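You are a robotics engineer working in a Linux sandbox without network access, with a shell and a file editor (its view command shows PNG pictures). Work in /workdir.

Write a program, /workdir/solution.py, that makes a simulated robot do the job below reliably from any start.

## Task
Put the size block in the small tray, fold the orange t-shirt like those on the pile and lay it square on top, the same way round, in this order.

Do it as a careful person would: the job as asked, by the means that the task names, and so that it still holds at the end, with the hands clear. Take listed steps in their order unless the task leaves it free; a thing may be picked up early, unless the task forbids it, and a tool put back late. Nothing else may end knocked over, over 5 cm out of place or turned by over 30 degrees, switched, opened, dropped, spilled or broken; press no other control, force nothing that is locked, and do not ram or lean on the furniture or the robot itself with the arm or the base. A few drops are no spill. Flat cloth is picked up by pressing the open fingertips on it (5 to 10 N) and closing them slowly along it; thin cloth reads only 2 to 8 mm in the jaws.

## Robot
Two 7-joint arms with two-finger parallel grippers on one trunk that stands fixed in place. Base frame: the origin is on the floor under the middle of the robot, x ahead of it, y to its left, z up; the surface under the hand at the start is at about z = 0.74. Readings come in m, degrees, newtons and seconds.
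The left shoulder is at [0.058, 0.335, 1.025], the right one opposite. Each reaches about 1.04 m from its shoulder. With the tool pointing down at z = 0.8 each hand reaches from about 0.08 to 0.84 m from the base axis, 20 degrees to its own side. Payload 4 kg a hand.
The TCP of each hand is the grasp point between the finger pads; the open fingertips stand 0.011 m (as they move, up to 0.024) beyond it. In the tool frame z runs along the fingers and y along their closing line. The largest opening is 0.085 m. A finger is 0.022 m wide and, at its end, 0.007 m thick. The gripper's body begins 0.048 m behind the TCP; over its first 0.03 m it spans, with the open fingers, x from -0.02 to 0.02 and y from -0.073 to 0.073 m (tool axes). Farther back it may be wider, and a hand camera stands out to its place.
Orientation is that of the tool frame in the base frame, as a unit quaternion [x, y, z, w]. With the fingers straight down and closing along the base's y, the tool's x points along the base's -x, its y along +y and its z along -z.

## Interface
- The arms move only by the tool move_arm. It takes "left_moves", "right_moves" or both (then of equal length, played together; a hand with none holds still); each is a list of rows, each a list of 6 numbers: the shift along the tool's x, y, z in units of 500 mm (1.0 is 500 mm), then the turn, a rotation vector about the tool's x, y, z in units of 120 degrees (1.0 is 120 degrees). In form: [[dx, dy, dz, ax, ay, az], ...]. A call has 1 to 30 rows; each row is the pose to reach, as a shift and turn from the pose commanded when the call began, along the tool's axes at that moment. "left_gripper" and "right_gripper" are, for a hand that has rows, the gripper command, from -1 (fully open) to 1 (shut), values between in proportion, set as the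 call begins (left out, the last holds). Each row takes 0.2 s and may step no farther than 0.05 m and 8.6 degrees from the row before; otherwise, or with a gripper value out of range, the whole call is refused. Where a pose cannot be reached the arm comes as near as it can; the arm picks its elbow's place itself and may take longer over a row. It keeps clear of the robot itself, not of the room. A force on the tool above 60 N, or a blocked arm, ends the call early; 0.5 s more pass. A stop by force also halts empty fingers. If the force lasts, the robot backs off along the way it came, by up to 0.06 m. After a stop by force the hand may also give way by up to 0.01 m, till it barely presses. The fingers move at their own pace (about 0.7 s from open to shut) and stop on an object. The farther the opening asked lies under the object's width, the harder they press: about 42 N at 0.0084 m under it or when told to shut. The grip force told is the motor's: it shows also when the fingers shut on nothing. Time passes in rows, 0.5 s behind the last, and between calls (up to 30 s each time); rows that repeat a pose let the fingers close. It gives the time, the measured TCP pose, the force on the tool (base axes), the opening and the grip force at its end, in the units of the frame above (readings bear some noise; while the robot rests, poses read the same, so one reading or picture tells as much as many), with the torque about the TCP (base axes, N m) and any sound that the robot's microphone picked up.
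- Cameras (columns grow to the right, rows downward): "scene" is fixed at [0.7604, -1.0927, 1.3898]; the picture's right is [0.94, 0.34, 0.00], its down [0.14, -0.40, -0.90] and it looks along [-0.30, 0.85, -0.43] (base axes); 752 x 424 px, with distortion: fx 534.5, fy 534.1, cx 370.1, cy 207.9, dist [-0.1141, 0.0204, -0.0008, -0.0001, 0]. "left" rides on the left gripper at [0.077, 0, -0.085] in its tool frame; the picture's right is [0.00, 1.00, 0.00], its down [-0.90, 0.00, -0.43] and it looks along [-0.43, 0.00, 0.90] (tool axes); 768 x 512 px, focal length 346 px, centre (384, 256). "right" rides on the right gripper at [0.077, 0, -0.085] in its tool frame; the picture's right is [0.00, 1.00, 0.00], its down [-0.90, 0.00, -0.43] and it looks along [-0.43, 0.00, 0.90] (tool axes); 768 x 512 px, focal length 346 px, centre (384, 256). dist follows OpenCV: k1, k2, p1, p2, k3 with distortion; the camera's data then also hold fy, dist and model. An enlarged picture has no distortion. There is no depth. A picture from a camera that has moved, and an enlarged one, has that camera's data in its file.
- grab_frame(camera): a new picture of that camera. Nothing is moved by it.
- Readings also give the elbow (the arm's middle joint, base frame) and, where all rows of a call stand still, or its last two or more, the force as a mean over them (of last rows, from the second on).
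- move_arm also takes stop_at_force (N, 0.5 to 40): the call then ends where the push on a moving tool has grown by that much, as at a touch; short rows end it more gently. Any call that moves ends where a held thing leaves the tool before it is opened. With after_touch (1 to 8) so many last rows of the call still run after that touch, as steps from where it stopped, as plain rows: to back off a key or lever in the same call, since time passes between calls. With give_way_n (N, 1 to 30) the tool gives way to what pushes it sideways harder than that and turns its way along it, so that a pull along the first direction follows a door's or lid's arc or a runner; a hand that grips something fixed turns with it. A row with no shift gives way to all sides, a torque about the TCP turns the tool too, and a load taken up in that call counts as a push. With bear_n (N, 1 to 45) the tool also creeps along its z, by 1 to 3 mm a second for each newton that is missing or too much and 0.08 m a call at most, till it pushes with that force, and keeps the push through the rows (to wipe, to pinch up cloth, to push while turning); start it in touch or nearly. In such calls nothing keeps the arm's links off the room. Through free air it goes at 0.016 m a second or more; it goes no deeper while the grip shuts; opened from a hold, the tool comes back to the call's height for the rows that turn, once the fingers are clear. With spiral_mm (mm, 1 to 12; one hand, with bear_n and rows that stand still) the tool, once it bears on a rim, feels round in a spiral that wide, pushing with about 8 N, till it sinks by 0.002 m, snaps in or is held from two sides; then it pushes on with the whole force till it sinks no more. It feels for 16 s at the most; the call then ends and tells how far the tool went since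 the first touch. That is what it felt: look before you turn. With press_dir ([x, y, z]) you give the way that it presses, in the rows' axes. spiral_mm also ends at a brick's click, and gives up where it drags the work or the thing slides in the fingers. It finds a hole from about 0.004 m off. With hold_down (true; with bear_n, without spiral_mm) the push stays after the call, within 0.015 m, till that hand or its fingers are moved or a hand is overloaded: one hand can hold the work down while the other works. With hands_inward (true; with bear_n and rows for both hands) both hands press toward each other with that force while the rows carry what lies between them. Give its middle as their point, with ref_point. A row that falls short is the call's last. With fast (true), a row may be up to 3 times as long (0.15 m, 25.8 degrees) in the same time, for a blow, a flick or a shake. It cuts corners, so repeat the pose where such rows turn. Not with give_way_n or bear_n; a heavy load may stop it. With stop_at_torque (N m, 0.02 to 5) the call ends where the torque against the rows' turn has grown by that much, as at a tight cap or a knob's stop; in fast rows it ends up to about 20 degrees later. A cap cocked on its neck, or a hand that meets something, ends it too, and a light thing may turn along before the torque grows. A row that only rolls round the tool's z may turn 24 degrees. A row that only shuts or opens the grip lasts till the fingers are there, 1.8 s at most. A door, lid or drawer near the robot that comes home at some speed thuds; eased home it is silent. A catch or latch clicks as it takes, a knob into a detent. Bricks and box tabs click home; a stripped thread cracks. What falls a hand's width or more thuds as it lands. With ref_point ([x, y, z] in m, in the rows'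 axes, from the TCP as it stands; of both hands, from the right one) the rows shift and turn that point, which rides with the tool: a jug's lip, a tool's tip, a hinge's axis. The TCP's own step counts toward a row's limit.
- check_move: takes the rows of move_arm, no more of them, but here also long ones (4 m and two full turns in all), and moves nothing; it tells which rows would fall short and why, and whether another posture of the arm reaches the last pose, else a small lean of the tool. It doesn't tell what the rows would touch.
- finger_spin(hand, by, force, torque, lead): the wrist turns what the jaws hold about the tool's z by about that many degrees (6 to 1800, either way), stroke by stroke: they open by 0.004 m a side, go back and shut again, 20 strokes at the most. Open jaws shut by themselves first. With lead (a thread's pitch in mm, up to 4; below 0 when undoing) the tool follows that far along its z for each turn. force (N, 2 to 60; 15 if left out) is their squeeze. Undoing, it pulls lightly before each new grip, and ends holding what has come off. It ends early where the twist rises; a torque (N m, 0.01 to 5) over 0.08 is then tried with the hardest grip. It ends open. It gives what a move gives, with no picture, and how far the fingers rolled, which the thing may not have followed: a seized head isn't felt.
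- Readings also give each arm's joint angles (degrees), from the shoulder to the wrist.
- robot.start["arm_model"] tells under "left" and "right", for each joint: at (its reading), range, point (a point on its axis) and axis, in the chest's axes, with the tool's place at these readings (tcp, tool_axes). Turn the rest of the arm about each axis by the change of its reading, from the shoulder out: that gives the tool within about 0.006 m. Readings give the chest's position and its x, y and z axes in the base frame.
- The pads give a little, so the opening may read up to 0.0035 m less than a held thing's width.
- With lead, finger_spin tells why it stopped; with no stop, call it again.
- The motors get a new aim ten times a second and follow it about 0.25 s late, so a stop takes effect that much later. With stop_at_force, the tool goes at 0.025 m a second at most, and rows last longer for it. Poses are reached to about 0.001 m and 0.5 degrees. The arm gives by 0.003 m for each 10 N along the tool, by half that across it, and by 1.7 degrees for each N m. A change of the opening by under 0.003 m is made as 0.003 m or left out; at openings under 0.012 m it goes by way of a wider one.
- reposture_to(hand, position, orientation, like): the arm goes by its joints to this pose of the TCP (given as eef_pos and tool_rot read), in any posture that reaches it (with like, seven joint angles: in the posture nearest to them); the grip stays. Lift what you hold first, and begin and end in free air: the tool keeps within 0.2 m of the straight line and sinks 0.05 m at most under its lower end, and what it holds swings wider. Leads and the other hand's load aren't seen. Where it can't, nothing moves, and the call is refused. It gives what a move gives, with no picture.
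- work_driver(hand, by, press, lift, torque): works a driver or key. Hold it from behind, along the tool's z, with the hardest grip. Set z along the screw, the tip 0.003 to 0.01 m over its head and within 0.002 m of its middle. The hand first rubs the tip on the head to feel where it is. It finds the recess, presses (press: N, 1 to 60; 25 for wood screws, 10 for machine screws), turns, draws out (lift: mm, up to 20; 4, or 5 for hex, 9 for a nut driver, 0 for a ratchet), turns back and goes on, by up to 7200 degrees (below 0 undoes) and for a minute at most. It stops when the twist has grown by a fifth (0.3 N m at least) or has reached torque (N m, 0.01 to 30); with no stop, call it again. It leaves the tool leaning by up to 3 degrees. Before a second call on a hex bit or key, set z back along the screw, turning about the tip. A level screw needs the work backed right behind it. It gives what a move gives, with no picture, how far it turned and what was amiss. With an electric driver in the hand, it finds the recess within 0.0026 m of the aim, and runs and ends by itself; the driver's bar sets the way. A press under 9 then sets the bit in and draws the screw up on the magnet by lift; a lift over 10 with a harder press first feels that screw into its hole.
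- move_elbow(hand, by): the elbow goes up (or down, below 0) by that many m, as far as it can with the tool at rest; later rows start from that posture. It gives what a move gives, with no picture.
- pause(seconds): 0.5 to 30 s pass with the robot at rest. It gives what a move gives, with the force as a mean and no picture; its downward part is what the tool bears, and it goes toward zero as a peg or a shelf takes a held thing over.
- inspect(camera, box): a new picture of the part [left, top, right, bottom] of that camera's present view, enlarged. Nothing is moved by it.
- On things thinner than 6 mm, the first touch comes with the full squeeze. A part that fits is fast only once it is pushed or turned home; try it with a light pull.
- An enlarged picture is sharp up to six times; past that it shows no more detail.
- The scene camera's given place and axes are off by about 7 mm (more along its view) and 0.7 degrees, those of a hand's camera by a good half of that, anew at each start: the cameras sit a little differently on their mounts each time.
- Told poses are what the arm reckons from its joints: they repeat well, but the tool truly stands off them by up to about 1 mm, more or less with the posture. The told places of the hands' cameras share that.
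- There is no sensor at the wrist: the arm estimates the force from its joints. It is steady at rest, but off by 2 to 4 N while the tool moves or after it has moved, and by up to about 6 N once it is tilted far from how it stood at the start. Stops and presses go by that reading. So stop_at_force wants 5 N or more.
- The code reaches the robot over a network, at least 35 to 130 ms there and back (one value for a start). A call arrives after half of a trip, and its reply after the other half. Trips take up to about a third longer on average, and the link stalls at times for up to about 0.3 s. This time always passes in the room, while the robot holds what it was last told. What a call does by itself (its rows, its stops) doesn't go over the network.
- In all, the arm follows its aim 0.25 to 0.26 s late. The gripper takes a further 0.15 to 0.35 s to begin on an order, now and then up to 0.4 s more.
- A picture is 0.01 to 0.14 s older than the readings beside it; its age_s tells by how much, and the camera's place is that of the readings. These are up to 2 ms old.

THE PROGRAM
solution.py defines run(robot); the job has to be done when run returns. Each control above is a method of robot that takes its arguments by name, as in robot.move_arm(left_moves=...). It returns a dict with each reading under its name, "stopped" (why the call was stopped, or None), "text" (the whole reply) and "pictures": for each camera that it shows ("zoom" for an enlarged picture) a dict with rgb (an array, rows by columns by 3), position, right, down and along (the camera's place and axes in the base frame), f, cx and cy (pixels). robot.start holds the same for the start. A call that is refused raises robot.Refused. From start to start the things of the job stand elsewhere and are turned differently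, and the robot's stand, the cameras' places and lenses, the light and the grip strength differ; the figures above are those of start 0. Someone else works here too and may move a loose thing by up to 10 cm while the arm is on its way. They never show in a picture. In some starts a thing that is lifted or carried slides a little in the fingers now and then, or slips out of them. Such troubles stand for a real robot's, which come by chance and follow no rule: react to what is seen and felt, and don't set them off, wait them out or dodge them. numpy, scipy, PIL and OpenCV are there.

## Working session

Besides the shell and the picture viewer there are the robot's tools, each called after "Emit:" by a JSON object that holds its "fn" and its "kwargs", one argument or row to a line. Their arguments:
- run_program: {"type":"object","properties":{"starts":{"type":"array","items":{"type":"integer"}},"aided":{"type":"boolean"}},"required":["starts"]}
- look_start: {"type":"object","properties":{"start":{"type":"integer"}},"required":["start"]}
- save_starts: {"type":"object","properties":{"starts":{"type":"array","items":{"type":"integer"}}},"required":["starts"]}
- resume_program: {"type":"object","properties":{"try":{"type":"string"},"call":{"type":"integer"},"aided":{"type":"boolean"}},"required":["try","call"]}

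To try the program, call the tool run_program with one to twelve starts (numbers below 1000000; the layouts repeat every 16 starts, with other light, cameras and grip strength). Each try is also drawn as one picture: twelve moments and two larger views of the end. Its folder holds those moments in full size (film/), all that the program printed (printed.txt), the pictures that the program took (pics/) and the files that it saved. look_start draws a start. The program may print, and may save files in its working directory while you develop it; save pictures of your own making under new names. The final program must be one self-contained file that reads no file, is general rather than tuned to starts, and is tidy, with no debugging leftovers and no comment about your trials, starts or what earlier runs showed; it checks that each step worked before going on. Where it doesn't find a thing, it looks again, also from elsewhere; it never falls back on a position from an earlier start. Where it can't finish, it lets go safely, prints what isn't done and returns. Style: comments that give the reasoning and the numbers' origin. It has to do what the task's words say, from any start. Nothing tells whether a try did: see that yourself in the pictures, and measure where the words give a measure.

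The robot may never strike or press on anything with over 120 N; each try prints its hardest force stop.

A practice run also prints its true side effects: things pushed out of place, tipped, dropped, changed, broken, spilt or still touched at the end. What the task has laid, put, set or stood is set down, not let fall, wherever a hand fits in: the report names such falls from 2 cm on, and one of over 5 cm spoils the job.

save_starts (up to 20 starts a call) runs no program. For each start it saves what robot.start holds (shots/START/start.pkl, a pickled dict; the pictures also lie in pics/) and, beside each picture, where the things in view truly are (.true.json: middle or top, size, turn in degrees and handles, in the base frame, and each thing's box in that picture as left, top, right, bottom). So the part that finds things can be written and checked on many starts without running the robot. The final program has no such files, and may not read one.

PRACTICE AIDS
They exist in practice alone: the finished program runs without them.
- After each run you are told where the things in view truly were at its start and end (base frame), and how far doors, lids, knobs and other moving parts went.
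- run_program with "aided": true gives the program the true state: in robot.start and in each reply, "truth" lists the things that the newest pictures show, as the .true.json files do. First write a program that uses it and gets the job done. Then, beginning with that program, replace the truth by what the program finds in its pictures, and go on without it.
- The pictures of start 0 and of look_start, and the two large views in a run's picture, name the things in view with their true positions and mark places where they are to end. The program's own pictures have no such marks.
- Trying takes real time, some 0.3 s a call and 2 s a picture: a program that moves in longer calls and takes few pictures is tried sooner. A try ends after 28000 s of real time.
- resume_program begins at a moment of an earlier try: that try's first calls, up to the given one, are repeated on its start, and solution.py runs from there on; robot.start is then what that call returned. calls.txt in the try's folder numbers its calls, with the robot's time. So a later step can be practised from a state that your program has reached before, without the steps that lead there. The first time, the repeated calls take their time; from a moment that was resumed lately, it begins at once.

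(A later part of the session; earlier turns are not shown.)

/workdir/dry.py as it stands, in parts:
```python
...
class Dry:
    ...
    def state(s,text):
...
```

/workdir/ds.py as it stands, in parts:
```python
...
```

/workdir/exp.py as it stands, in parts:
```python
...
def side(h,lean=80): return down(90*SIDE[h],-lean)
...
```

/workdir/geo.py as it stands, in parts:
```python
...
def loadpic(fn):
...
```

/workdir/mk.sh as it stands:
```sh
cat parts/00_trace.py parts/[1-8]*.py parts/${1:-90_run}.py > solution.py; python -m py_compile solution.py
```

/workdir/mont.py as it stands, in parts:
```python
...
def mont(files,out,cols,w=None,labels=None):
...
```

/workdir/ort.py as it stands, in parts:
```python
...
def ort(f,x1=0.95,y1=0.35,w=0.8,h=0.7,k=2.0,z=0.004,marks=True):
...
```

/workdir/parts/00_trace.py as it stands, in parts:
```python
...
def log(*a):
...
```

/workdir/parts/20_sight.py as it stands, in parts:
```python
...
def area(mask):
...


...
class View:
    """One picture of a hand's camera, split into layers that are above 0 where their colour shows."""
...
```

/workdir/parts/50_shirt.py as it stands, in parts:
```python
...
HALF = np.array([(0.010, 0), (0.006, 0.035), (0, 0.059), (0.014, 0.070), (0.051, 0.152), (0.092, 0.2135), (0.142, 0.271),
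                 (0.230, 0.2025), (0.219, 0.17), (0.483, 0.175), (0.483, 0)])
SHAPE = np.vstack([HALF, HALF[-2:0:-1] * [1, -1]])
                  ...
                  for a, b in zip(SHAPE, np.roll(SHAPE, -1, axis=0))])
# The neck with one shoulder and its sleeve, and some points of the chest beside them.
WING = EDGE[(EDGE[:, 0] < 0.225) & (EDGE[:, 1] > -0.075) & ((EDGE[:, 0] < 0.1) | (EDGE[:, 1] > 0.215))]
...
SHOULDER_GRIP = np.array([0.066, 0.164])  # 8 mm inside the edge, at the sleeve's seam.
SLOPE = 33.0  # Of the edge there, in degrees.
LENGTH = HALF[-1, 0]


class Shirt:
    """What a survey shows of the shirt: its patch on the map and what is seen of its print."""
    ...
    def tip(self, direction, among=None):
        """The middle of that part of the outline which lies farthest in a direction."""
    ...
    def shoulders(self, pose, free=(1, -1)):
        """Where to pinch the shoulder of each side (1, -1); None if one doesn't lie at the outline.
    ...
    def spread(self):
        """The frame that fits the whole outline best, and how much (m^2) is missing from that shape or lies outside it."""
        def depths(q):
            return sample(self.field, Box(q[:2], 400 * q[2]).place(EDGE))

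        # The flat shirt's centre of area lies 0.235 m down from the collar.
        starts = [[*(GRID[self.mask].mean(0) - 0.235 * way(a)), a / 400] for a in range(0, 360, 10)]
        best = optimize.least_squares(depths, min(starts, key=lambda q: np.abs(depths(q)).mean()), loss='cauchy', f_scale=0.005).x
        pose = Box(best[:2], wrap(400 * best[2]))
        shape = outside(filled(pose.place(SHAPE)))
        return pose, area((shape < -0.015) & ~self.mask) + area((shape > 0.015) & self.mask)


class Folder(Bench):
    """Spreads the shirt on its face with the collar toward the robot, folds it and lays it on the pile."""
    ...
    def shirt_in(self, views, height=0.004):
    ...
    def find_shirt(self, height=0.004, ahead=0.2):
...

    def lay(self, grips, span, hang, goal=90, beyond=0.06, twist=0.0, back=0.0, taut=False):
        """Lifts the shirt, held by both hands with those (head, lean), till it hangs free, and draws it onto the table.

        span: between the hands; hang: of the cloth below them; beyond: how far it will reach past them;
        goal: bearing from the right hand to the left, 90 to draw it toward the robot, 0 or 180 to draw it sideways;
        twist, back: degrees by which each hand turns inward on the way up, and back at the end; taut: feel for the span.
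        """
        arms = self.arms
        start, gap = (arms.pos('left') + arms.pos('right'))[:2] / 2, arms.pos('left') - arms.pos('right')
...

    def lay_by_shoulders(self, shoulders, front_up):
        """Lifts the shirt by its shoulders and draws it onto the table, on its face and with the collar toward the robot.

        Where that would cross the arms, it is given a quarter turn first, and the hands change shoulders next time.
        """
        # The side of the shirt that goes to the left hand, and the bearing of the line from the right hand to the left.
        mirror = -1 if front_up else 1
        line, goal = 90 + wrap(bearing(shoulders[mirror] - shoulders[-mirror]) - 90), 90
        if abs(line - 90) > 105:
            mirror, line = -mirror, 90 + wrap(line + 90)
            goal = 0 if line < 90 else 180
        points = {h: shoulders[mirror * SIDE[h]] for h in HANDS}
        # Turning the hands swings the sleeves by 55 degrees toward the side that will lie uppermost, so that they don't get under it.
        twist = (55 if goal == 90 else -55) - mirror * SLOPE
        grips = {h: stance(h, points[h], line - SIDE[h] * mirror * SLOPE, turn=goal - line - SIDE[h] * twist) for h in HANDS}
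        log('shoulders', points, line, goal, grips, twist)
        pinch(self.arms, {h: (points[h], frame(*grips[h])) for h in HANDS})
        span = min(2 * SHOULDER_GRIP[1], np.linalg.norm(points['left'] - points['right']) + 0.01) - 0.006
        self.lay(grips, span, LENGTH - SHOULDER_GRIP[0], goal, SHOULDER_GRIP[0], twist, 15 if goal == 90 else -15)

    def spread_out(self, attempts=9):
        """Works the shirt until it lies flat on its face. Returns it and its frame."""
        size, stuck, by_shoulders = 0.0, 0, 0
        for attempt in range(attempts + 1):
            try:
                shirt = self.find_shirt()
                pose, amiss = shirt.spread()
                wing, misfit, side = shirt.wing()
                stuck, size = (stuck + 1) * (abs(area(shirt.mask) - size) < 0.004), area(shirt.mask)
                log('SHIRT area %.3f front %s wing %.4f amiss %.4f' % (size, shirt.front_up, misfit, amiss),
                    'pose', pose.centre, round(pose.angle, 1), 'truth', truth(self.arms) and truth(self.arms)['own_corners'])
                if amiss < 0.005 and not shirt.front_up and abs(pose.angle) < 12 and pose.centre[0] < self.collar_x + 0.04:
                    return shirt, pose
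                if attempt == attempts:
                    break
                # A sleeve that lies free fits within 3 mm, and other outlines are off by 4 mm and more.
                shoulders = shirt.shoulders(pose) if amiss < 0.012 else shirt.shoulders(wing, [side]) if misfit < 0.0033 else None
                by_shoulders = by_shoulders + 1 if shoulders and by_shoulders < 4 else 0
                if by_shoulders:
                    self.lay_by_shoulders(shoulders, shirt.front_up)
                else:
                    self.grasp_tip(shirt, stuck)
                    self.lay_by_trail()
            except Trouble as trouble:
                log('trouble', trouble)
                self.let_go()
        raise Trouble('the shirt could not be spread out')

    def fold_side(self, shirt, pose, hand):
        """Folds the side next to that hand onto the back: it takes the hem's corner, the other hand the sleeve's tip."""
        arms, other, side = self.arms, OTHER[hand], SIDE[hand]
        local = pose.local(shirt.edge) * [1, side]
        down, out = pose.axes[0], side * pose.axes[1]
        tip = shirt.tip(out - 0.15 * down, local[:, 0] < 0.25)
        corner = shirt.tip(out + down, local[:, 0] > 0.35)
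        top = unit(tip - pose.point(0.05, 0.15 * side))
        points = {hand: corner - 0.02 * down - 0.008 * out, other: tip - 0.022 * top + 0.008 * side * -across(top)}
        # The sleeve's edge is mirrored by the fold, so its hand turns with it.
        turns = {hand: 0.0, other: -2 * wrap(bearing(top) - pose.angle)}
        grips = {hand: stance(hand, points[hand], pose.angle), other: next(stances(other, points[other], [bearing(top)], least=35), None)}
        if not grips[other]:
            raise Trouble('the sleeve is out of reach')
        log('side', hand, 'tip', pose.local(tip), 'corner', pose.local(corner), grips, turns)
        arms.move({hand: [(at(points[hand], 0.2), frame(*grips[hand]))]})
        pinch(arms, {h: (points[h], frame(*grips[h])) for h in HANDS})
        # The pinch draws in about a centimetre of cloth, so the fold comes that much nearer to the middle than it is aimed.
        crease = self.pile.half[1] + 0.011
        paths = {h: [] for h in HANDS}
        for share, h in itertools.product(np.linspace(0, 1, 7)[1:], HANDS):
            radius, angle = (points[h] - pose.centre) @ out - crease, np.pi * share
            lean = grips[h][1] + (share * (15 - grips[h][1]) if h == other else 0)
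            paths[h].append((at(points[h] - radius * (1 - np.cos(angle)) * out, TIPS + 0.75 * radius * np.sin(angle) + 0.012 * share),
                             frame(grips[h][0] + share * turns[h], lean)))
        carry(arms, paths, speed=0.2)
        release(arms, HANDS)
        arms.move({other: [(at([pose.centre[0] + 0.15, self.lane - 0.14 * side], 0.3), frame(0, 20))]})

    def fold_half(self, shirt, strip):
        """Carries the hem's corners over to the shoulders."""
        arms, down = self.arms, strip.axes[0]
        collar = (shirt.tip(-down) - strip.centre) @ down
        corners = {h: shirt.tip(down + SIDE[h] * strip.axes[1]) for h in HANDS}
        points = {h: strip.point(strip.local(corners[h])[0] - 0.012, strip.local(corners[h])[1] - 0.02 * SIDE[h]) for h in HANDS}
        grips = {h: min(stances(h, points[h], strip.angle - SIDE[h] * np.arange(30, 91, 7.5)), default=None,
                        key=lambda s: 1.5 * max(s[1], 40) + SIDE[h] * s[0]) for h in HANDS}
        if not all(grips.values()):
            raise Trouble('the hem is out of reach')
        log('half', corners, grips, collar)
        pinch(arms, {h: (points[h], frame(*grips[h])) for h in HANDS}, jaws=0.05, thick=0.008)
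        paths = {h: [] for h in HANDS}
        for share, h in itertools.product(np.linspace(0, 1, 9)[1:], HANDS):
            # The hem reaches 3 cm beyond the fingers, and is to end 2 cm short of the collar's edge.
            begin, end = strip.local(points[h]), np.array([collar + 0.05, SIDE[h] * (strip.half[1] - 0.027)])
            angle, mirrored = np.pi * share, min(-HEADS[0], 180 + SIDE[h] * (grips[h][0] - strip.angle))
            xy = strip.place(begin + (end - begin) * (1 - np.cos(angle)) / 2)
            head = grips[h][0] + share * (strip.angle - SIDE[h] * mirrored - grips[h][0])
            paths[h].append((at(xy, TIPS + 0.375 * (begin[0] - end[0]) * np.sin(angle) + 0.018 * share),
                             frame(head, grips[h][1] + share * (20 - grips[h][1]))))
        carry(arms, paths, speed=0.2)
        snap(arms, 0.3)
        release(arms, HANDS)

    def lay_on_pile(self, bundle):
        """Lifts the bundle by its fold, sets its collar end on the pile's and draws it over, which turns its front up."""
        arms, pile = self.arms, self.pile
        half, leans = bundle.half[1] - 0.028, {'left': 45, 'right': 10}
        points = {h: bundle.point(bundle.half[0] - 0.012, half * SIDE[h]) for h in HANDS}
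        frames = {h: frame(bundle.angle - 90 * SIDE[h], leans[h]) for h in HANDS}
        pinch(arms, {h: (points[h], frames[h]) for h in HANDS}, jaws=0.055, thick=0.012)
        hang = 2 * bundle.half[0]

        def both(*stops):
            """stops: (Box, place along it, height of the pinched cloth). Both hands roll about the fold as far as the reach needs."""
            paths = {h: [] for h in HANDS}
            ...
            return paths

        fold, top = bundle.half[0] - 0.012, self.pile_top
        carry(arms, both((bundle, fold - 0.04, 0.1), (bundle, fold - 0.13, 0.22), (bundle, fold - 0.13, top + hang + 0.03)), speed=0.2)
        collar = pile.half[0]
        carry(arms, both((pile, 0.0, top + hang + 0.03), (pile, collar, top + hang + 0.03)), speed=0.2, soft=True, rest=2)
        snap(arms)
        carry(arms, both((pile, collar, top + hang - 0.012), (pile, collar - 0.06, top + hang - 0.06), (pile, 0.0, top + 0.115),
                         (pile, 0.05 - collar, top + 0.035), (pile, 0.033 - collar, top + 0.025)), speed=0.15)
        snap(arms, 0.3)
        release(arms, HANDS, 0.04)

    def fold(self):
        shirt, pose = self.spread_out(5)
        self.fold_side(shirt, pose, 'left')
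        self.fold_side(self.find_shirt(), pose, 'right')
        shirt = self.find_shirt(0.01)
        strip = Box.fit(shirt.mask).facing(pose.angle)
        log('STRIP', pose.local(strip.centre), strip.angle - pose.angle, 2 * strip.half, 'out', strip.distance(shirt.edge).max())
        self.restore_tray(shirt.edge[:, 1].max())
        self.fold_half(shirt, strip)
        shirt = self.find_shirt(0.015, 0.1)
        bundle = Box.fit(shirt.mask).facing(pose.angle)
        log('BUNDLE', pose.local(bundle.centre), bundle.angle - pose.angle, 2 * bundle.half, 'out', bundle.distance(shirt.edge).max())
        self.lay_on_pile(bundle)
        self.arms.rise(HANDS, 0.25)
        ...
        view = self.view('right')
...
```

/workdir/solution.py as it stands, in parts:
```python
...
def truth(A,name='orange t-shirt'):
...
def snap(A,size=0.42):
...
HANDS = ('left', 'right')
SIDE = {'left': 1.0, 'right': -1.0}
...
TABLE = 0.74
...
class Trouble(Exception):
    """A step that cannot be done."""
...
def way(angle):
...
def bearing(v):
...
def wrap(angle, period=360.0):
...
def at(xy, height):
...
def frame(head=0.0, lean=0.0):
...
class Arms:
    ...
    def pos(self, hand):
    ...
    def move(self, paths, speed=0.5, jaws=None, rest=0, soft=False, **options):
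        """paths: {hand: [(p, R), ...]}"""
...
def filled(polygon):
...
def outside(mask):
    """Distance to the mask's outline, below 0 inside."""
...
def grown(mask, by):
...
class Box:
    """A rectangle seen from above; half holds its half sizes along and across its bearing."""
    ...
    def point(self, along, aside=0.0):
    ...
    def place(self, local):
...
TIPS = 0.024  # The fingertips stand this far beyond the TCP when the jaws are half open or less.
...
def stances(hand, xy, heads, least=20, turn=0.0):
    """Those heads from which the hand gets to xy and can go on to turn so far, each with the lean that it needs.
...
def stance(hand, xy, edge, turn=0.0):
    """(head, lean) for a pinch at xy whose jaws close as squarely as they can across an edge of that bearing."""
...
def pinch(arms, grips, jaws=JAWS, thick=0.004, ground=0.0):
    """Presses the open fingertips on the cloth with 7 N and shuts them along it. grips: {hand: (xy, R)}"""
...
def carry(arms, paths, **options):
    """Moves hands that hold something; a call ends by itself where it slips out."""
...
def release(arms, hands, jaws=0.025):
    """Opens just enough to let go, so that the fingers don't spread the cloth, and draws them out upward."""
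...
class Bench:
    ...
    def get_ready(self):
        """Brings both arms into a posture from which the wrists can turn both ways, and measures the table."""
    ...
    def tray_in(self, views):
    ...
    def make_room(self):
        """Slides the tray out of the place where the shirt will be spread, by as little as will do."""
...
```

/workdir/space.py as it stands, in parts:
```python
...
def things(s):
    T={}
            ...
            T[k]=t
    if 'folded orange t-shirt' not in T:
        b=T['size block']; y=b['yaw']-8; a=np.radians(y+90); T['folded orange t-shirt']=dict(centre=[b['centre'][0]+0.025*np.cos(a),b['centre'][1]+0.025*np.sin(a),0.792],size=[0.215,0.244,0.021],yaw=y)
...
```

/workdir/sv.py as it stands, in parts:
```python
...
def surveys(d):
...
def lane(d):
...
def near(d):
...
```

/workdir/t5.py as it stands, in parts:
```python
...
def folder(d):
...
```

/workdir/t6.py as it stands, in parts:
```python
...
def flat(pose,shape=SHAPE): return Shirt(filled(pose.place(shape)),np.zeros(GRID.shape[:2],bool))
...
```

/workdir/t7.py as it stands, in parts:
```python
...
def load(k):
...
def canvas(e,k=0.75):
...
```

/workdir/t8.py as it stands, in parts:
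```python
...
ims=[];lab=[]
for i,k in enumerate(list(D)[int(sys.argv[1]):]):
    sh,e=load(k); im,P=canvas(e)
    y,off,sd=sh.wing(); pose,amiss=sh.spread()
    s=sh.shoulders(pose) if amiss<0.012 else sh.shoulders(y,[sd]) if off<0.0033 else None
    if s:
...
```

View /workdir/v/a.png

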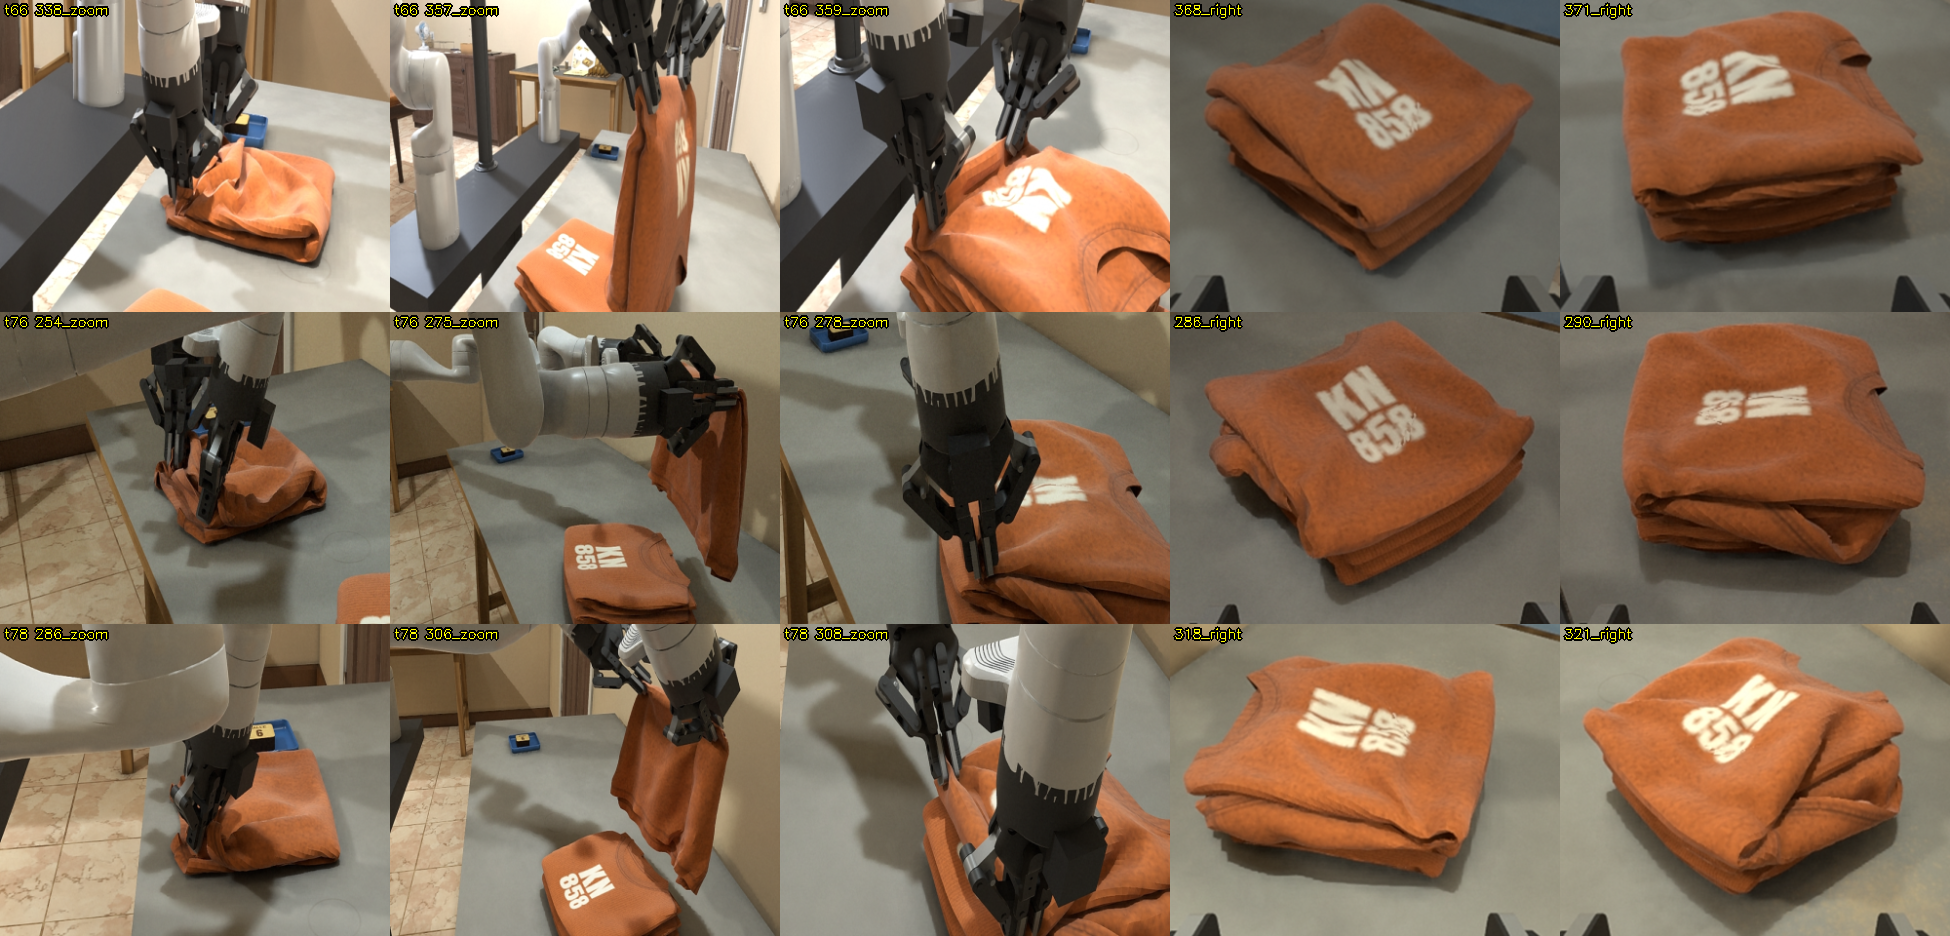

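```bash
cd /workdir && grep -h '^END' runs/023_start{66,76}/log.txt | cut -c1-900; grep -h '^shoulders' runs/023_start{66,69,75,70}/log.txt | sed 's/np.float64//g; s/array//g; s/\(\.[0-9][0-9][0-9]\)[0-9]*/\1/g'; python - <<'E' && echo ok
from sv import *
ims=[];lab=[]
for s,idx in ((66,(4,5)),(75,(2,4)),(70,(2,)),(67,(2,)),(71,(2,)),(76,(2,3)),(78,(2,))):
    d=f'runs/023_start{s}'; sv=surveys(d); n=len([l for l in open(d+'/log.txt') if l.startswith('SHIRT')])
    # first shirt survey = first after calibration + tray
    clocks=None
    import t5, solution as S
    from geo import loadpic
    F=t5.folder(d); first=None
    for i,(a,b) in enumerate(sv):
        if i<10: continue
        sh=F.shirt_in([S.View(loadpic(b),0.085)])
        if sh and S.area(sh.mask)>0.06: first=i-1; break
    for j in idx:
        b=sv[first+j][1]; ims.append(ort(b,near(d)+0.56,lane(d)+0.28,0.56,0.56,1.35,marks=False)); lab.append(f'{s} {j}')
mont(ims,'v/a.png',5,labels=lab)
E
```

```text
END 1093 [0.028 0.004] [-0.    -0.006] [0.02  0.015] {'name': 'orange t-shirt', 'centre': [0.457, -0.326, 0.817], 'corners': [[0.327, -0.39, 0.826], [0.536, -0.461, 0.816], [0.586, -0.267, 0.814], [0.384, -0.211, 0.824]], 'top_z': 0.843, 'own_corners': [[0.559, -0.293, 0.806], [0.513, -0.447, 0.808], [0.468, -0.306, 0.808], [0.497, -0.253, 0.821]], 'lies_open': 0.28, 'neck': [0.576, -0.367, 0.802]}
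END 1089 [ 0.04  -0.004] [ 0.001 -0.021] [0.016 0.025] {'name': 'orange t-shirt', 'centre': [0.619, -0.416, 0.813], 'corners': [[0.482, -0.467, 0.822], [0.664, -0.57, 0.815], [0.766, -0.377, 0.811], [0.573, -0.275, 0.815]], 'top_z': 0.842, 'own_corners': [[0.733, -0.337, 0.769], [0.637, -0.553, 0.756], [0.619, -0.445, 0.813], [0.717, -0.356, 0.814]], 'lies_open': 0.31, 'neck': [0.724, -0.48, 0.798]}
shoulders {'left': ([0.398, 0.301]), 'right': ([0.56 , 0.042])} 122.098 180 {'left': ((-24.901), 15), 'right': ((89.098), 20)} -22.0
shoulders {'left': ([0.618, 0.102]), 'right': ([ 0.423, -0.12 ])} 48.776 0 {'left': ((-98.223), 20), 'right': ((15.776), 20)} -22.0
shoulders {'left': ([ 0.358, -0.067]), 'right': ([ 0.679, -0.077])} 178.288 90 {'left': ((-34.711), 20), 'right': ((31.288), 20)} 22.0
shoulders {'left': ([0.501, 0.118]), 'right': ([ 0.676, -0.114])} 126.997 180 {'left': ((-20.002), 20), 'right': ((93.997), 20)} -22.0
shoulders {'left': ([0.549, 0.274]), 'right': ([0.704, 0.021])} 121.496 180 {'left': ((-25.503), 20), 'right': ((88.496), 20)} -22.0
shoulders {'left': ([0.481, 0.236]), 'right': ([0.796, 0.279])} 187.724 90 {'left': ((40.724), 20), 'right': ((27.224), 60)} 88.0
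shoulders {'left': ([0.478, 0.235]), 'right': ([0.79, 0.29])} 190.057 90 {'left': ((43.057), 20), 'right': ((29.557), 60)} 88.0
shoulders {'left': ([0.446, 0.25 ]), 'right': ([ 0.433, -0.068])} 87.669 90 {'left': ((-125.330), 20), 'right': ((120.669), 20)} 22.0
shoulders {'left': ([0.468, 0.371]), 'right': ([0.662, 0.146])} 130.731 90 {'left': ((-16.268), 20), 'right': ((97.731), 30)} 88.0
shoulders {'left': ([0.406, 0.28 ]), 'right': ([ 0.41 , -0.037])} 90.891 90 {'left': ((-122.108), 20), 'right': ((123.891), 20)} 22.0
shoulders {'left': ([0.406, 0.295]), 'right': ([ 0.385, -0.021])} 86.279 90 {'left': ((-126.720), 20), 'right': ((119.279), 20)} 22.0
shoulders {'left': ([0.396, 0.285]), 'right': ([ 0.389, -0.034])} 88.703 90 {'left': ((-124.296), 20), 'right': ((121.703), 20)} 22.0
ok
```

View /workdir/v/a.png

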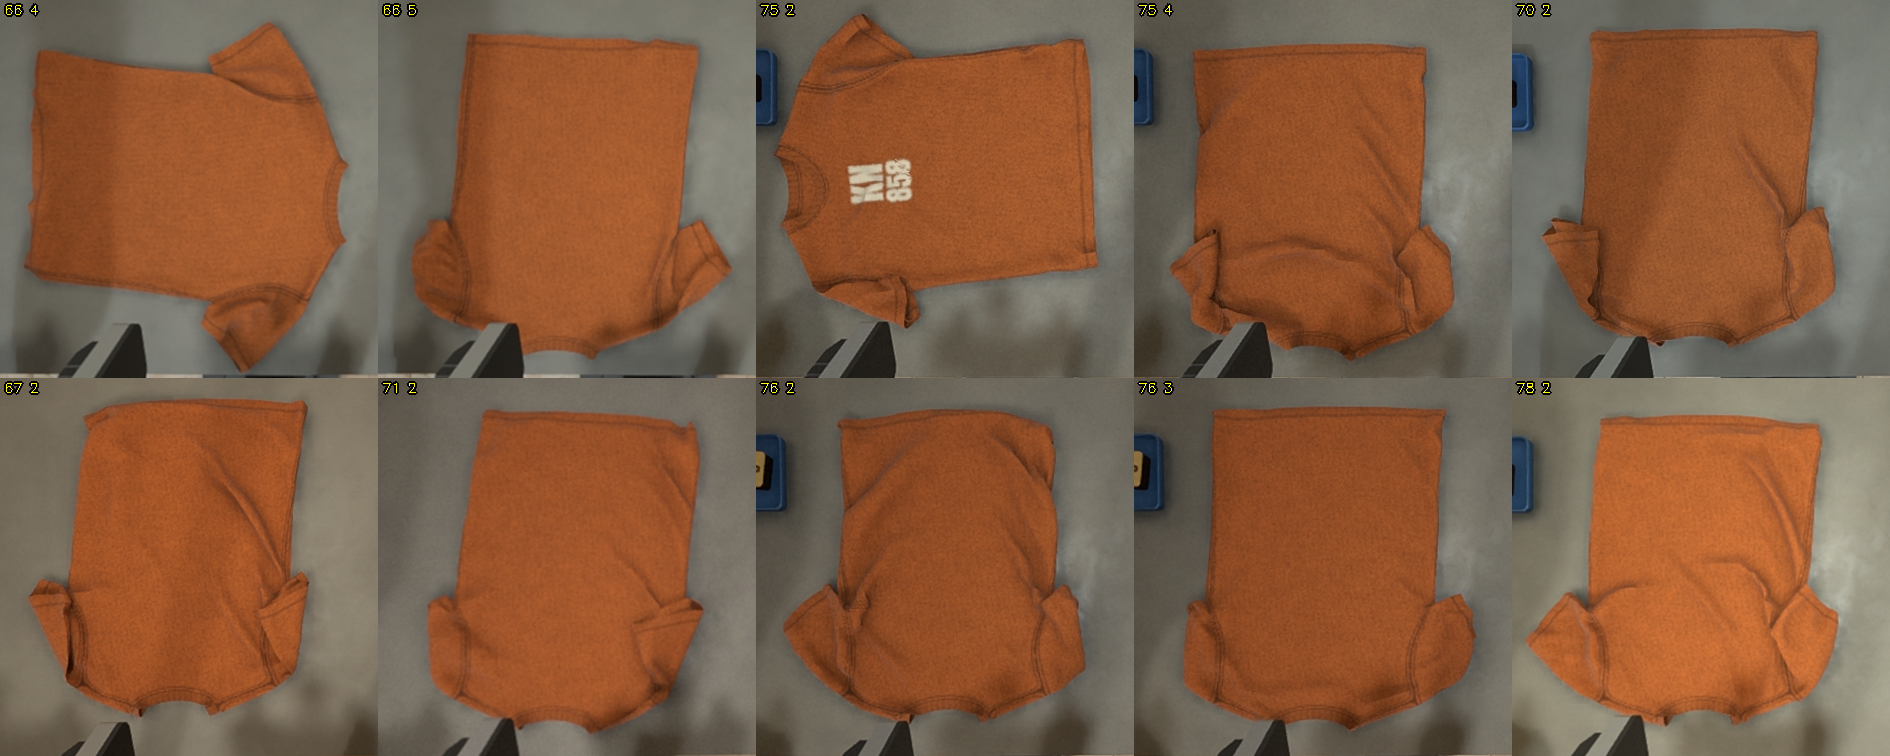

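```bash
cd /workdir && cp parts/50_shirt.py old/50_shirt_023.py && python - <<'E'
p='parts/50_shirt.py'; s=open(p).read()
# body / sleeves
s=s.replace("# The neck with one shoulder","""# The body alone, with the hem as narrow as it gets when it has hung; and the room in which a sleeve may lie.
BODY = np.array([(0.012, 0.06), (0.055, 0.15), (0.219, 0.165), (0.483, 0.16)])
BODY = np.vstack([BODY, BODY[::-1] * [1, -1]])
SLEEVE = np.array([(0.04, 0.14), (0.12, 0.28), (0.2, 0.28), (0.27, 0.22), (0.27, 0.14)])
# The neck with one shoulder""")
s=s.replace('''        """The frame that fits the whole outline best, and how much (m^2) is missing from that shape or lies outside it."""''','''        """The frame that fits the whole outline best, and how much (m^2) is missing from the body or lies outside the shape."""''')
s=s.replace('''        shape = outside(filled(pose.place(SHAPE)))
        return pose, area((shape < -0.015) & ~self.mask) + area((shape > 0.015) & self.mask)
''','''        room = filled(pose.place(SHAPE)) | filled(pose.place(SLEEVE)) | filled(pose.place(SLEEVE * [1, -1]))
        return pose, area(grown(filled(pose.place(BODY)), -0.012) & ~self.mask) + area(~grown(room, 0.015) & self.mask)

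    def span(self, pose, side):
        """How far the upper part of that sleeve stands out from the middle: 0.27 m when it lies flat."""
        local = pose.local(self.edge) * [1, side]
        return local[local[:, 0] < 0.17, 1].max()
''')
a=s.index("    def lay(self, grips"); b=s.index("    def lay_by_shoulders(self")
s=s[:a]+'''    def lay(self, grips, span, hang, goal=90, beyond=0.06, poses=None, taut=False):
        """Lifts the shirt, held by both hands with those (head, lean), till it hangs free, and draws it onto the table.

        span: between the hands; hang: of the cloth below them; beyond: how far it will reach past them;
        goal: bearing from the right hand to the left, 90 to draw it toward the robot, 0 or 180 to draw it sideways;
        poses: (inward turn, droop) of each pinch while the shirt hangs, comes down and lies; taut: feel for the span.
        """
        arms = self.arms
        start, gap = (arms.pos('left') + arms.pos('right'))[:2] / 2, arms.pos('left') - arms.pos('right')
        line, half = 90 + wrap(bearing(gap) - 90), span / 2
        if goal == 90:
            end, away = np.array([self.collar_x + beyond, self.lane]), way(0)
            # The hands stay 7 cm from the wall.
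            run = min(hang + 0.05, self.near + 2 * self.table.half[0] - 0.07 - end[0])
        else:
            # The far hand is highest on its own side.
            away, run = way(90 if goal == 0 else -90), hang + 0.05
            end = np.array([self.near + 0.27, self.lane]) - (0.24 - beyond) * away
        hanging, landing, lying = poses or [(0, None)] * 3

        def lean(hand, droop):
            inward = abs(wrap(grips[hand][0] - line - 90 - 90 * SIDE[hand])) < 90
            if droop is None:
                return 15 * inward
            # Cameras that face each other need a lean to stay apart; the others would lean the wrists together.
            return np.clip(grips[hand][1] + droop, 15, 45) if inward else 0

        def both(*stops):
            """stops: (middle between the hands, height, share of the turn, (inward turn, droop))"""
            return {h: [(at(middle + SIDE[h] * half * way(line + share * (goal - line)), height),
                         frame(grips[h][0] + share * (goal - line - SIDE[h] * twist),
                               grips[h][1] + share * (lean(h, droop) - grips[h][1])))
                        for middle, height, share, (twist, droop) in stops] for h in HANDS}

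        def rising(*shares):
            return [(start + s * (end + 0.28 * away - start), 0.2 + s * (hang - 0.14), s, hanging) for s in shares]

        top = end + run * away, hang + 0.055, 1, hanging
        lift = (start, max(0.11, *(arms.pos(h)[2] - TABLE for h in HANDS)), 0, hanging)
        if taut:
            carry(arms, both(lift, *rising(0.5, 1)), speed=0.3, soft=True)
            half += 0.06
            arms.move(both(*rising(1)), speed=0.05, stop_at_force=5)
            half = np.linalg.norm(arms.pos('left') - arms.pos('right')) / 2 - 0.012
            log('  taut', span, 2 * half, arms.state['left_force'], arms.state['right_force'])
            carry(arms, both(*rising(1), top), speed=0.25, soft=True, rest=1)
        else:
            carry(arms, both(lift, *rising(0.25, 0.5, 0.75, 1), top), speed=0.3, soft=True, rest=2)
            snap(arms, 0.5)
        # Down at 45 degrees, the cloth is laid as fast as it is drawn.
        carry(arms, both((end + 0.3 * away, 0.3, 1, hanging), (end + 0.18 * away, 0.18, 1, landing),
                         (end + 0.025 * away, 0.033, 1, lying), (end, 0.028, 1, lying)), speed=0.2)
        release(arms, HANDS)

'''+s[b:]
a=s.index("        # Turning the hands swings the sleeves by 55"); b=s.index("    def spread_out(self")
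s=s[:a]+'''        # Turning the hands swings the sleeves toward the side that will lie uppermost, so that they don't get under it.
        poses = [((swing if goal == 90 else -swing) - mirror * SLOPE, droop) for swing, droop in SWINGS]
        grips = {h: stance(h, points[h], line - SIDE[h] * mirror * SLOPE, turn=goal - line - SIDE[h] * poses[1][0]) for h in HANDS}
        log('shoulders', points, line, goal, grips, poses)
        pinch(self.arms, {h: (points[h], frame(*grips[h])) for h in HANDS})
        span = min(2 * SHOULDER_GRIP[1], np.linalg.norm(points['left'] - points['right']) + 0.01) - 0.006
        self.lay(grips, span, LENGTH - SHOULDER_GRIP[0], goal, SHOULDER_GRIP[0], poses)

'''+s[b:]
s=s.replace("LENGTH = HALF[-1, 0]\n","LENGTH = HALF[-1, 0]\nSWINGS = [(33, 0), (33, 0), (33, 0)]\nSLEEVE_HEAD = 20\n")
s=s.replace('''                    'pose', pose.centre''','''                    'sleeves %.3f %.3f' % (shirt.span(pose, 1), shirt.span(pose, -1)), 'pose', pose.centre''')
s=s.replace('''                if amiss < 0.005 and not shirt.front_up and abs(pose.angle) < 12 and pose.centre[0] < self.collar_x + 0.04:
                    return shirt, pose
''','''                free = [side for side in (1, -1) if shirt.span(pose, side) > 0.24]
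                if amiss < 0.002 and not shirt.front_up and abs(pose.angle) < 12 and pose.centre[0] < self.collar_x + 0.04:
                    if len(free) == 2 or by_shoulders > 1 or attempt == attempts:
                        return shirt, pose
''')
s=s.replace("shirt.shoulders(pose) if amiss < 0.012 else shirt.shoulders(wing, [side]) if misfit < 0.0033 else None","shirt.shoulders(pose) if amiss < 0.009 else shirt.shoulders(wing, [side]) if misfit < 0.004 else None")
s=s.replace("# A sleeve that lies free fits within 3 mm, and other outlines are off by 4 mm and more.","# A sleeve that lies free fits within 4 mm, and other outlines are off by more.")
a=s.index("        tip = shirt.tip(out - 0.15 * down"); b=s.index("        carry(arms, paths, speed=0.2)\n        release(arms, HANDS)\n        arms.move({other")
s=s[:a]+'''        tip = shirt.tip(out - 0.3 * down, local[:, 0] < 0.16)
        corner = shirt.tip(out + down, local[:, 0] > 0.35)
        points = {hand: corner - 0.02 * down - 0.008 * out, other: tip + 0.008 * down - 0.014 * out}
        # The hand that reaches across comes in at a slant. The fold mirrors that slant, so the hand turns with it.
        turns = {hand: 0.0, other: -2 * SLEEVE_HEAD * side}
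        grips = {hand: stance(hand, points[hand], pose.angle),
                 other: next(stances(other, points[other], [pose.angle + SLEEVE_HEAD * side], least=35), None)}
        if not grips[other]:
            raise Trouble('the sleeve is out of reach')
        log('side', hand, 'tip', pose.local(tip), 'corner', pose.local(corner), grips, turns)
        arms.move({hand: [(at(points[hand], 0.2), frame(*grips[hand]))]})
        pinch(arms, {h: (points[h], frame(*grips[h])) for h in HANDS})
        # The pinch draws in cloth, so the fold comes 1.5 cm nearer to the middle than it is aimed.
        # The half that will lie below is made narrower: it opens a little while the bundle hangs.
        creases = {other: self.pile.half[1] + 0.013, hand: self.pile.half[1] - 0.008}
        paths = {h: [] for h in HANDS}
        for share, h in itertools.product(np.linspace(0, 1, 7)[1:], HANDS):
            radius, angle = (points[h] - pose.centre) @ out - creases[h], np.pi * share
            lean = grips[h][1] + (share * (15 - grips[h][1]) if h == other else 0)
            paths[h].append((at(points[h] - radius * (1 - np.cos(angle)) * out, TIPS + 0.75 * radius * np.sin(angle) + 0.012 * share),
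                             frame(grips[h][0] + share * turns[h], lean)))
'''+s[b:]
s=s.replace("np.array([collar + 0.05, SIDE[h] * (strip.half[1] - 0.027)])","np.array([collar + 0.06, SIDE[h] * (half - 0.004)])")
s=s.replace("        log('half', corners, grips, collar)\n","        half = np.linalg.norm(points['left'] - points['right']) / 2\n        log('half', half, corners, grips, collar)\n")
s=s.replace("(pile, 0.05 - collar, top + 0.035), (pile, 0.033 - collar, top + 0.025))","(pile, 0.045 - collar, top + 0.035), (pile, 0.027 - collar, top + 0.025))")
s=s.replace("""        half, leans = bundle.half[1] - 0.028,""","""        half, leans = bundle.half[1] - 0.03,""")
s=s.replace("self.spread_out(5)","self.spread_out(ATTEMPTS)").replace("SLEEVE_HEAD = 20\n","SLEEVE_HEAD = 20\nATTEMPTS = 5\n")
s=s.replace("""        shirt = self.find_shirt(0.01)
""","""        shirt = self.find_shirt(0.01)
        log('TOP strip', truth(self.arms) and truth(self.arms)['top_z'])
""").replace("""        shirt = self.find_shirt(0.015, 0.1)
""","""        shirt = self.find_shirt(0.015, 0.1)
        log('TOP bundle', truth(self.arms) and truth(self.arms)['top_z'])
""")
open(p,'w').write(s)

from space import things
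L=[(things(l)['orange t-shirt']['centre'][:2],[round(x,3) for x in things(l)['folded orange t-shirt']['centre'][:2]],things(l)['folded orange t-shirt']['yaw']) for l in range(16)]
open('parts/xs.py','w').write('''

LAYOUTS = %s


def setup(robot):
    """experiments only: skip the block, take the pile from the table above"""
    np.set_printoptions(precision=3, suppress=True)
    job = Folder(robot)
    key = np.array(truth(job.arms)['centre'][:2])
    l = int(np.argmin([np.linalg.norm(key - t[0]) for t in LAYOUTS]))
    job.get_ready()
    job.pile, job.pile_top = Box(LAYOUTS[l][1], LAYOUTS[l][2] + 90, (0.118, 0.106)), 0.06
    job.pile_print = job.pile.point(-0.043)
    log('layout', l); log('pile', job.pile.centre, job.pile.angle, job.pile.half - 0.004)
    job.block_in = lambda views, h: Box(job.tray_in(views).centre, 0, (0.001, 0.001))
    job.make_room()
    job.tray_home = None
    return job, l
''' % str(L).replace('np.float64',''))
E
cat > parts/x4b.py <<'E'


def run(robot):
    global SWINGS, ATTEMPTS
    job, l = setup(robot)
    v = {0: 0, 1: 1, 2: 2, 3: 3, 6: 2, 7: 0, 9: 1, 11: 3, 12: 1, 14: 2, 10: 0, 15: 3}[l]
    SWINGS = [[(33, 0), (33, 0), (33, 0)], [(0, 0), (45, 0), (33, 0)], [(0, 25), (45, 0), (33, 0)], [(15, 15), (20, 5), (30, 0)]][v]
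    ATTEMPTS = 4
    log('variant', v)
    try:
        job.fold()
    except Trouble as t:
        print(t)
E
cat parts/xs.py parts/x4b.py > parts/x4.py; sh mk.sh x4; grep LAYOUTS parts/xs.py | head -1 | cut -c1-700
python ds.py runs/023_start{64,65,67,68,69,70,71,73,75} ; cat > t9.py <<'E'
from t7 import *
from solution import *
for i,k in enumerate(D):
    sh,e=load(k)
    if area(sh.mask)<0.11: continue
    pose,amiss=sh.spread(); print(i,k[1],k[2],'%.3f %.4f %.3f %.3f'%(area(sh.mask),amiss,sh.span(pose,1),sh.span(pose,-1)),round(pose.angle),sh.shoulders(pose) is not None,end=' | ')
E
python t9.py
```

```text
LAYOUTS = [([0.632, -0.028], [0.571, -0.35], -68.0), ([0.617, 0.048], [0.547, -0.325], -115.0), ([0.477, 0.123], [0.46, -0.329], -104.0), ([0.489, -0.071], [0.52, -0.554], -66.0), ([0.488, 0.038], [0.558, -0.332], -77.0), ([0.669, -0.149], [0.596, -0.514], -96.0), ([0.481, -0.01], [0.594, -0.306], -74.0), ([0.592, -0.001], [(0.686), (-0.445)], -93.0), ([0.496, -0.068], [0.486, -0.425], -105.0), ([0.426, -0.18], [0.54, -0.532], -80.0), ([0.501, -0.061], [0.593, -0.424], -105.0), ([0.538, -0.094], [0.589, -0.338], -96.0), ([0.711, -0.076], [0.615, -0.42], -114.0), ([0.529, -0.011], [0.556, -0.392], -81.0), ([0.666, -0.119], [(0.711), (-0.387)], -75.0), ([0.584, -0.053], [0.654, -0.477], -82.0)
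83
4 33 253 0.123 0.0321 0.248 0.258 3 False | 14 38 248 0.115 0.0335 0.268 0.217 136 True | 15 38 261 0.151 0.0040 0.260 0.203 6 True | 21 48 113 0.119 0.0406 0.257 0.270 137 True | 22 48 147 0.147 0.0175 0.261 0.273 0 False | 24 49 151 0.115 0.0437 0.269 0.189 141 False | 25 51 119 0.126 0.0306 0.165 0.287 -133 False | 27 53 110 0.115 0.0398 0.271 -0.032 -5 False | 28 53 131 0.153 0.0002 0.205 0.189 180 True | 30 54 114 0.143 0.0198 0.260 0.264 0 False | 31 54 135 0.152 0.0044 0.243 0.191 179 False | 34 60 133 0.164 0.0001 0.203 0.264 -89 True | 37 62 135 0.153 0.0009 0.238 0.194 -175 False | 39 64 181 0.148 0.0042 0.204 0.220 -13 True | 40 64 200 0.152 0.0010 0.227 0.191 0 True | 41 64 219 0.156 0.0004 0.227 0.197 1 True | 42 64 238 0.157 0.0003 0.223 0.197 0 True | 44 65 176 0.148 0.0014 0.183 0.201 -2 True | 45 65 210 0.113 0.0391 0.280 0.245 141 True | 49 67 193 0.150 0.0020 0.222 0.172 0 True | 50 67 212 0.157 0.0006 0.195 0.190 -4 True | 51 67 231 0.158 0.0001 0.200 0.184 2 True | 52 67 251 0.160 0.0000 0.194 0.194 1 True | 56 68 277 0.138 0.0231 0.266 0.265 -4 False | 59 69 185 0.113 0.0403 0.281 0.231 144 True | 62 69 272 0.159 0.0012 0.240 0.233 -86 True | 64 70 178 0.157 0.0004 0.225 0.199 0 True | 65 70 198 0.159 0.0000 0.182 0.222 -4 True | 66 70 217 0.159 0.0000 0.185 0.219 -1 True | 67 70 236 0.160 0.0000 0.179 0.217 0 True | 69 71 173 0.155 0.0002 0.206 0.186 -4 True | 70 71 192 0.164 0.0000 0.217 0.203 -5 True | 71 71 212 0.165 0.0000 0.216 0.189 -3 True | 72 71 231 0.167 0.0000 0.227 0.191 -1 True | 73 73 172 0.117 0.0331 0.311 0.157 136 False | 74 73 191 0.152 0.0003 0.168 0.209 -5 True | 75 73 211 0.155 0.0000 0.172 0.213 -4 True | 76 73 230 0.157 0.0000 0.186 0.189 -3 True | 77 73 249 0.156 0.0000 0.194 0.186 -2 True | 79 75 173 0.160 0.0008 0.243 0.220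 -83 True | 80 75 186 0.164 0.0002 0.261 0.221 -81 True | 81 75 203 0.154 0.0020 0.203 0.213 0 True | 82 75 221 0.161 0.0000 0.210 0.214 2 True | 
```

```bash
cd /workdir && python - <<'E'
s=open('t8.py').read()
s=s.replace("for i,k in enumerate(list(D)[int(sys.argv[1]):]):\n    sh,e=load(k); im,P=canvas(e)","for i,k in enumerate(list(D)[int(sys.argv[1]):]):\n    sh,e=load(k); im,P=canvas(e)\n    if area(sh.mask)>0.14: continue").replace("amiss<0.012","amiss<0.009").replace("0.0033","0.004")
open('t8.py','w').write(s)
E
python t8.py 38 && echo ok; for h in 0 20 35; do sed -i "s/^SLEEVE_HEAD = .*/SLEEVE_HEAD = $h/" solution.py; echo head $h; python t6.py 2,3,7,9 fold; done; sh mk.sh x4
```

```text
ok
head 0
2 fold t 76 gap 0.014@36 sw [0, 22]  []
3 fold t 82 gap 0.013@40 sw [-13, 8]  []
7 fold t 70 gap -0.001@3 sw [23, 21]  []
9 fold t 14 gap 0.109@7 sw [43, 41] the sleeve is out of reach []
head 20
2 fold t 76 gap 0.014@36 sw [0, 22]  []
3 fold t 83 gap 0.013@41 sw [-13, 8]  []
7 fold t 70 gap 0.018@21 sw [23, 21]  []
9 fold t 76 gap 0.014@36 sw [-25, 11]  []
head 35
2 fold t 77 gap 0.014@36 sw [0, 22]  []
3 fold t 82 gap 0.013@40 sw [-13, 8]  []
7 fold t 71 gap 0.023@22 sw [23, 20]  []
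9 fold t 77 gap 0.014@36 sw [-25, 11]  []
```

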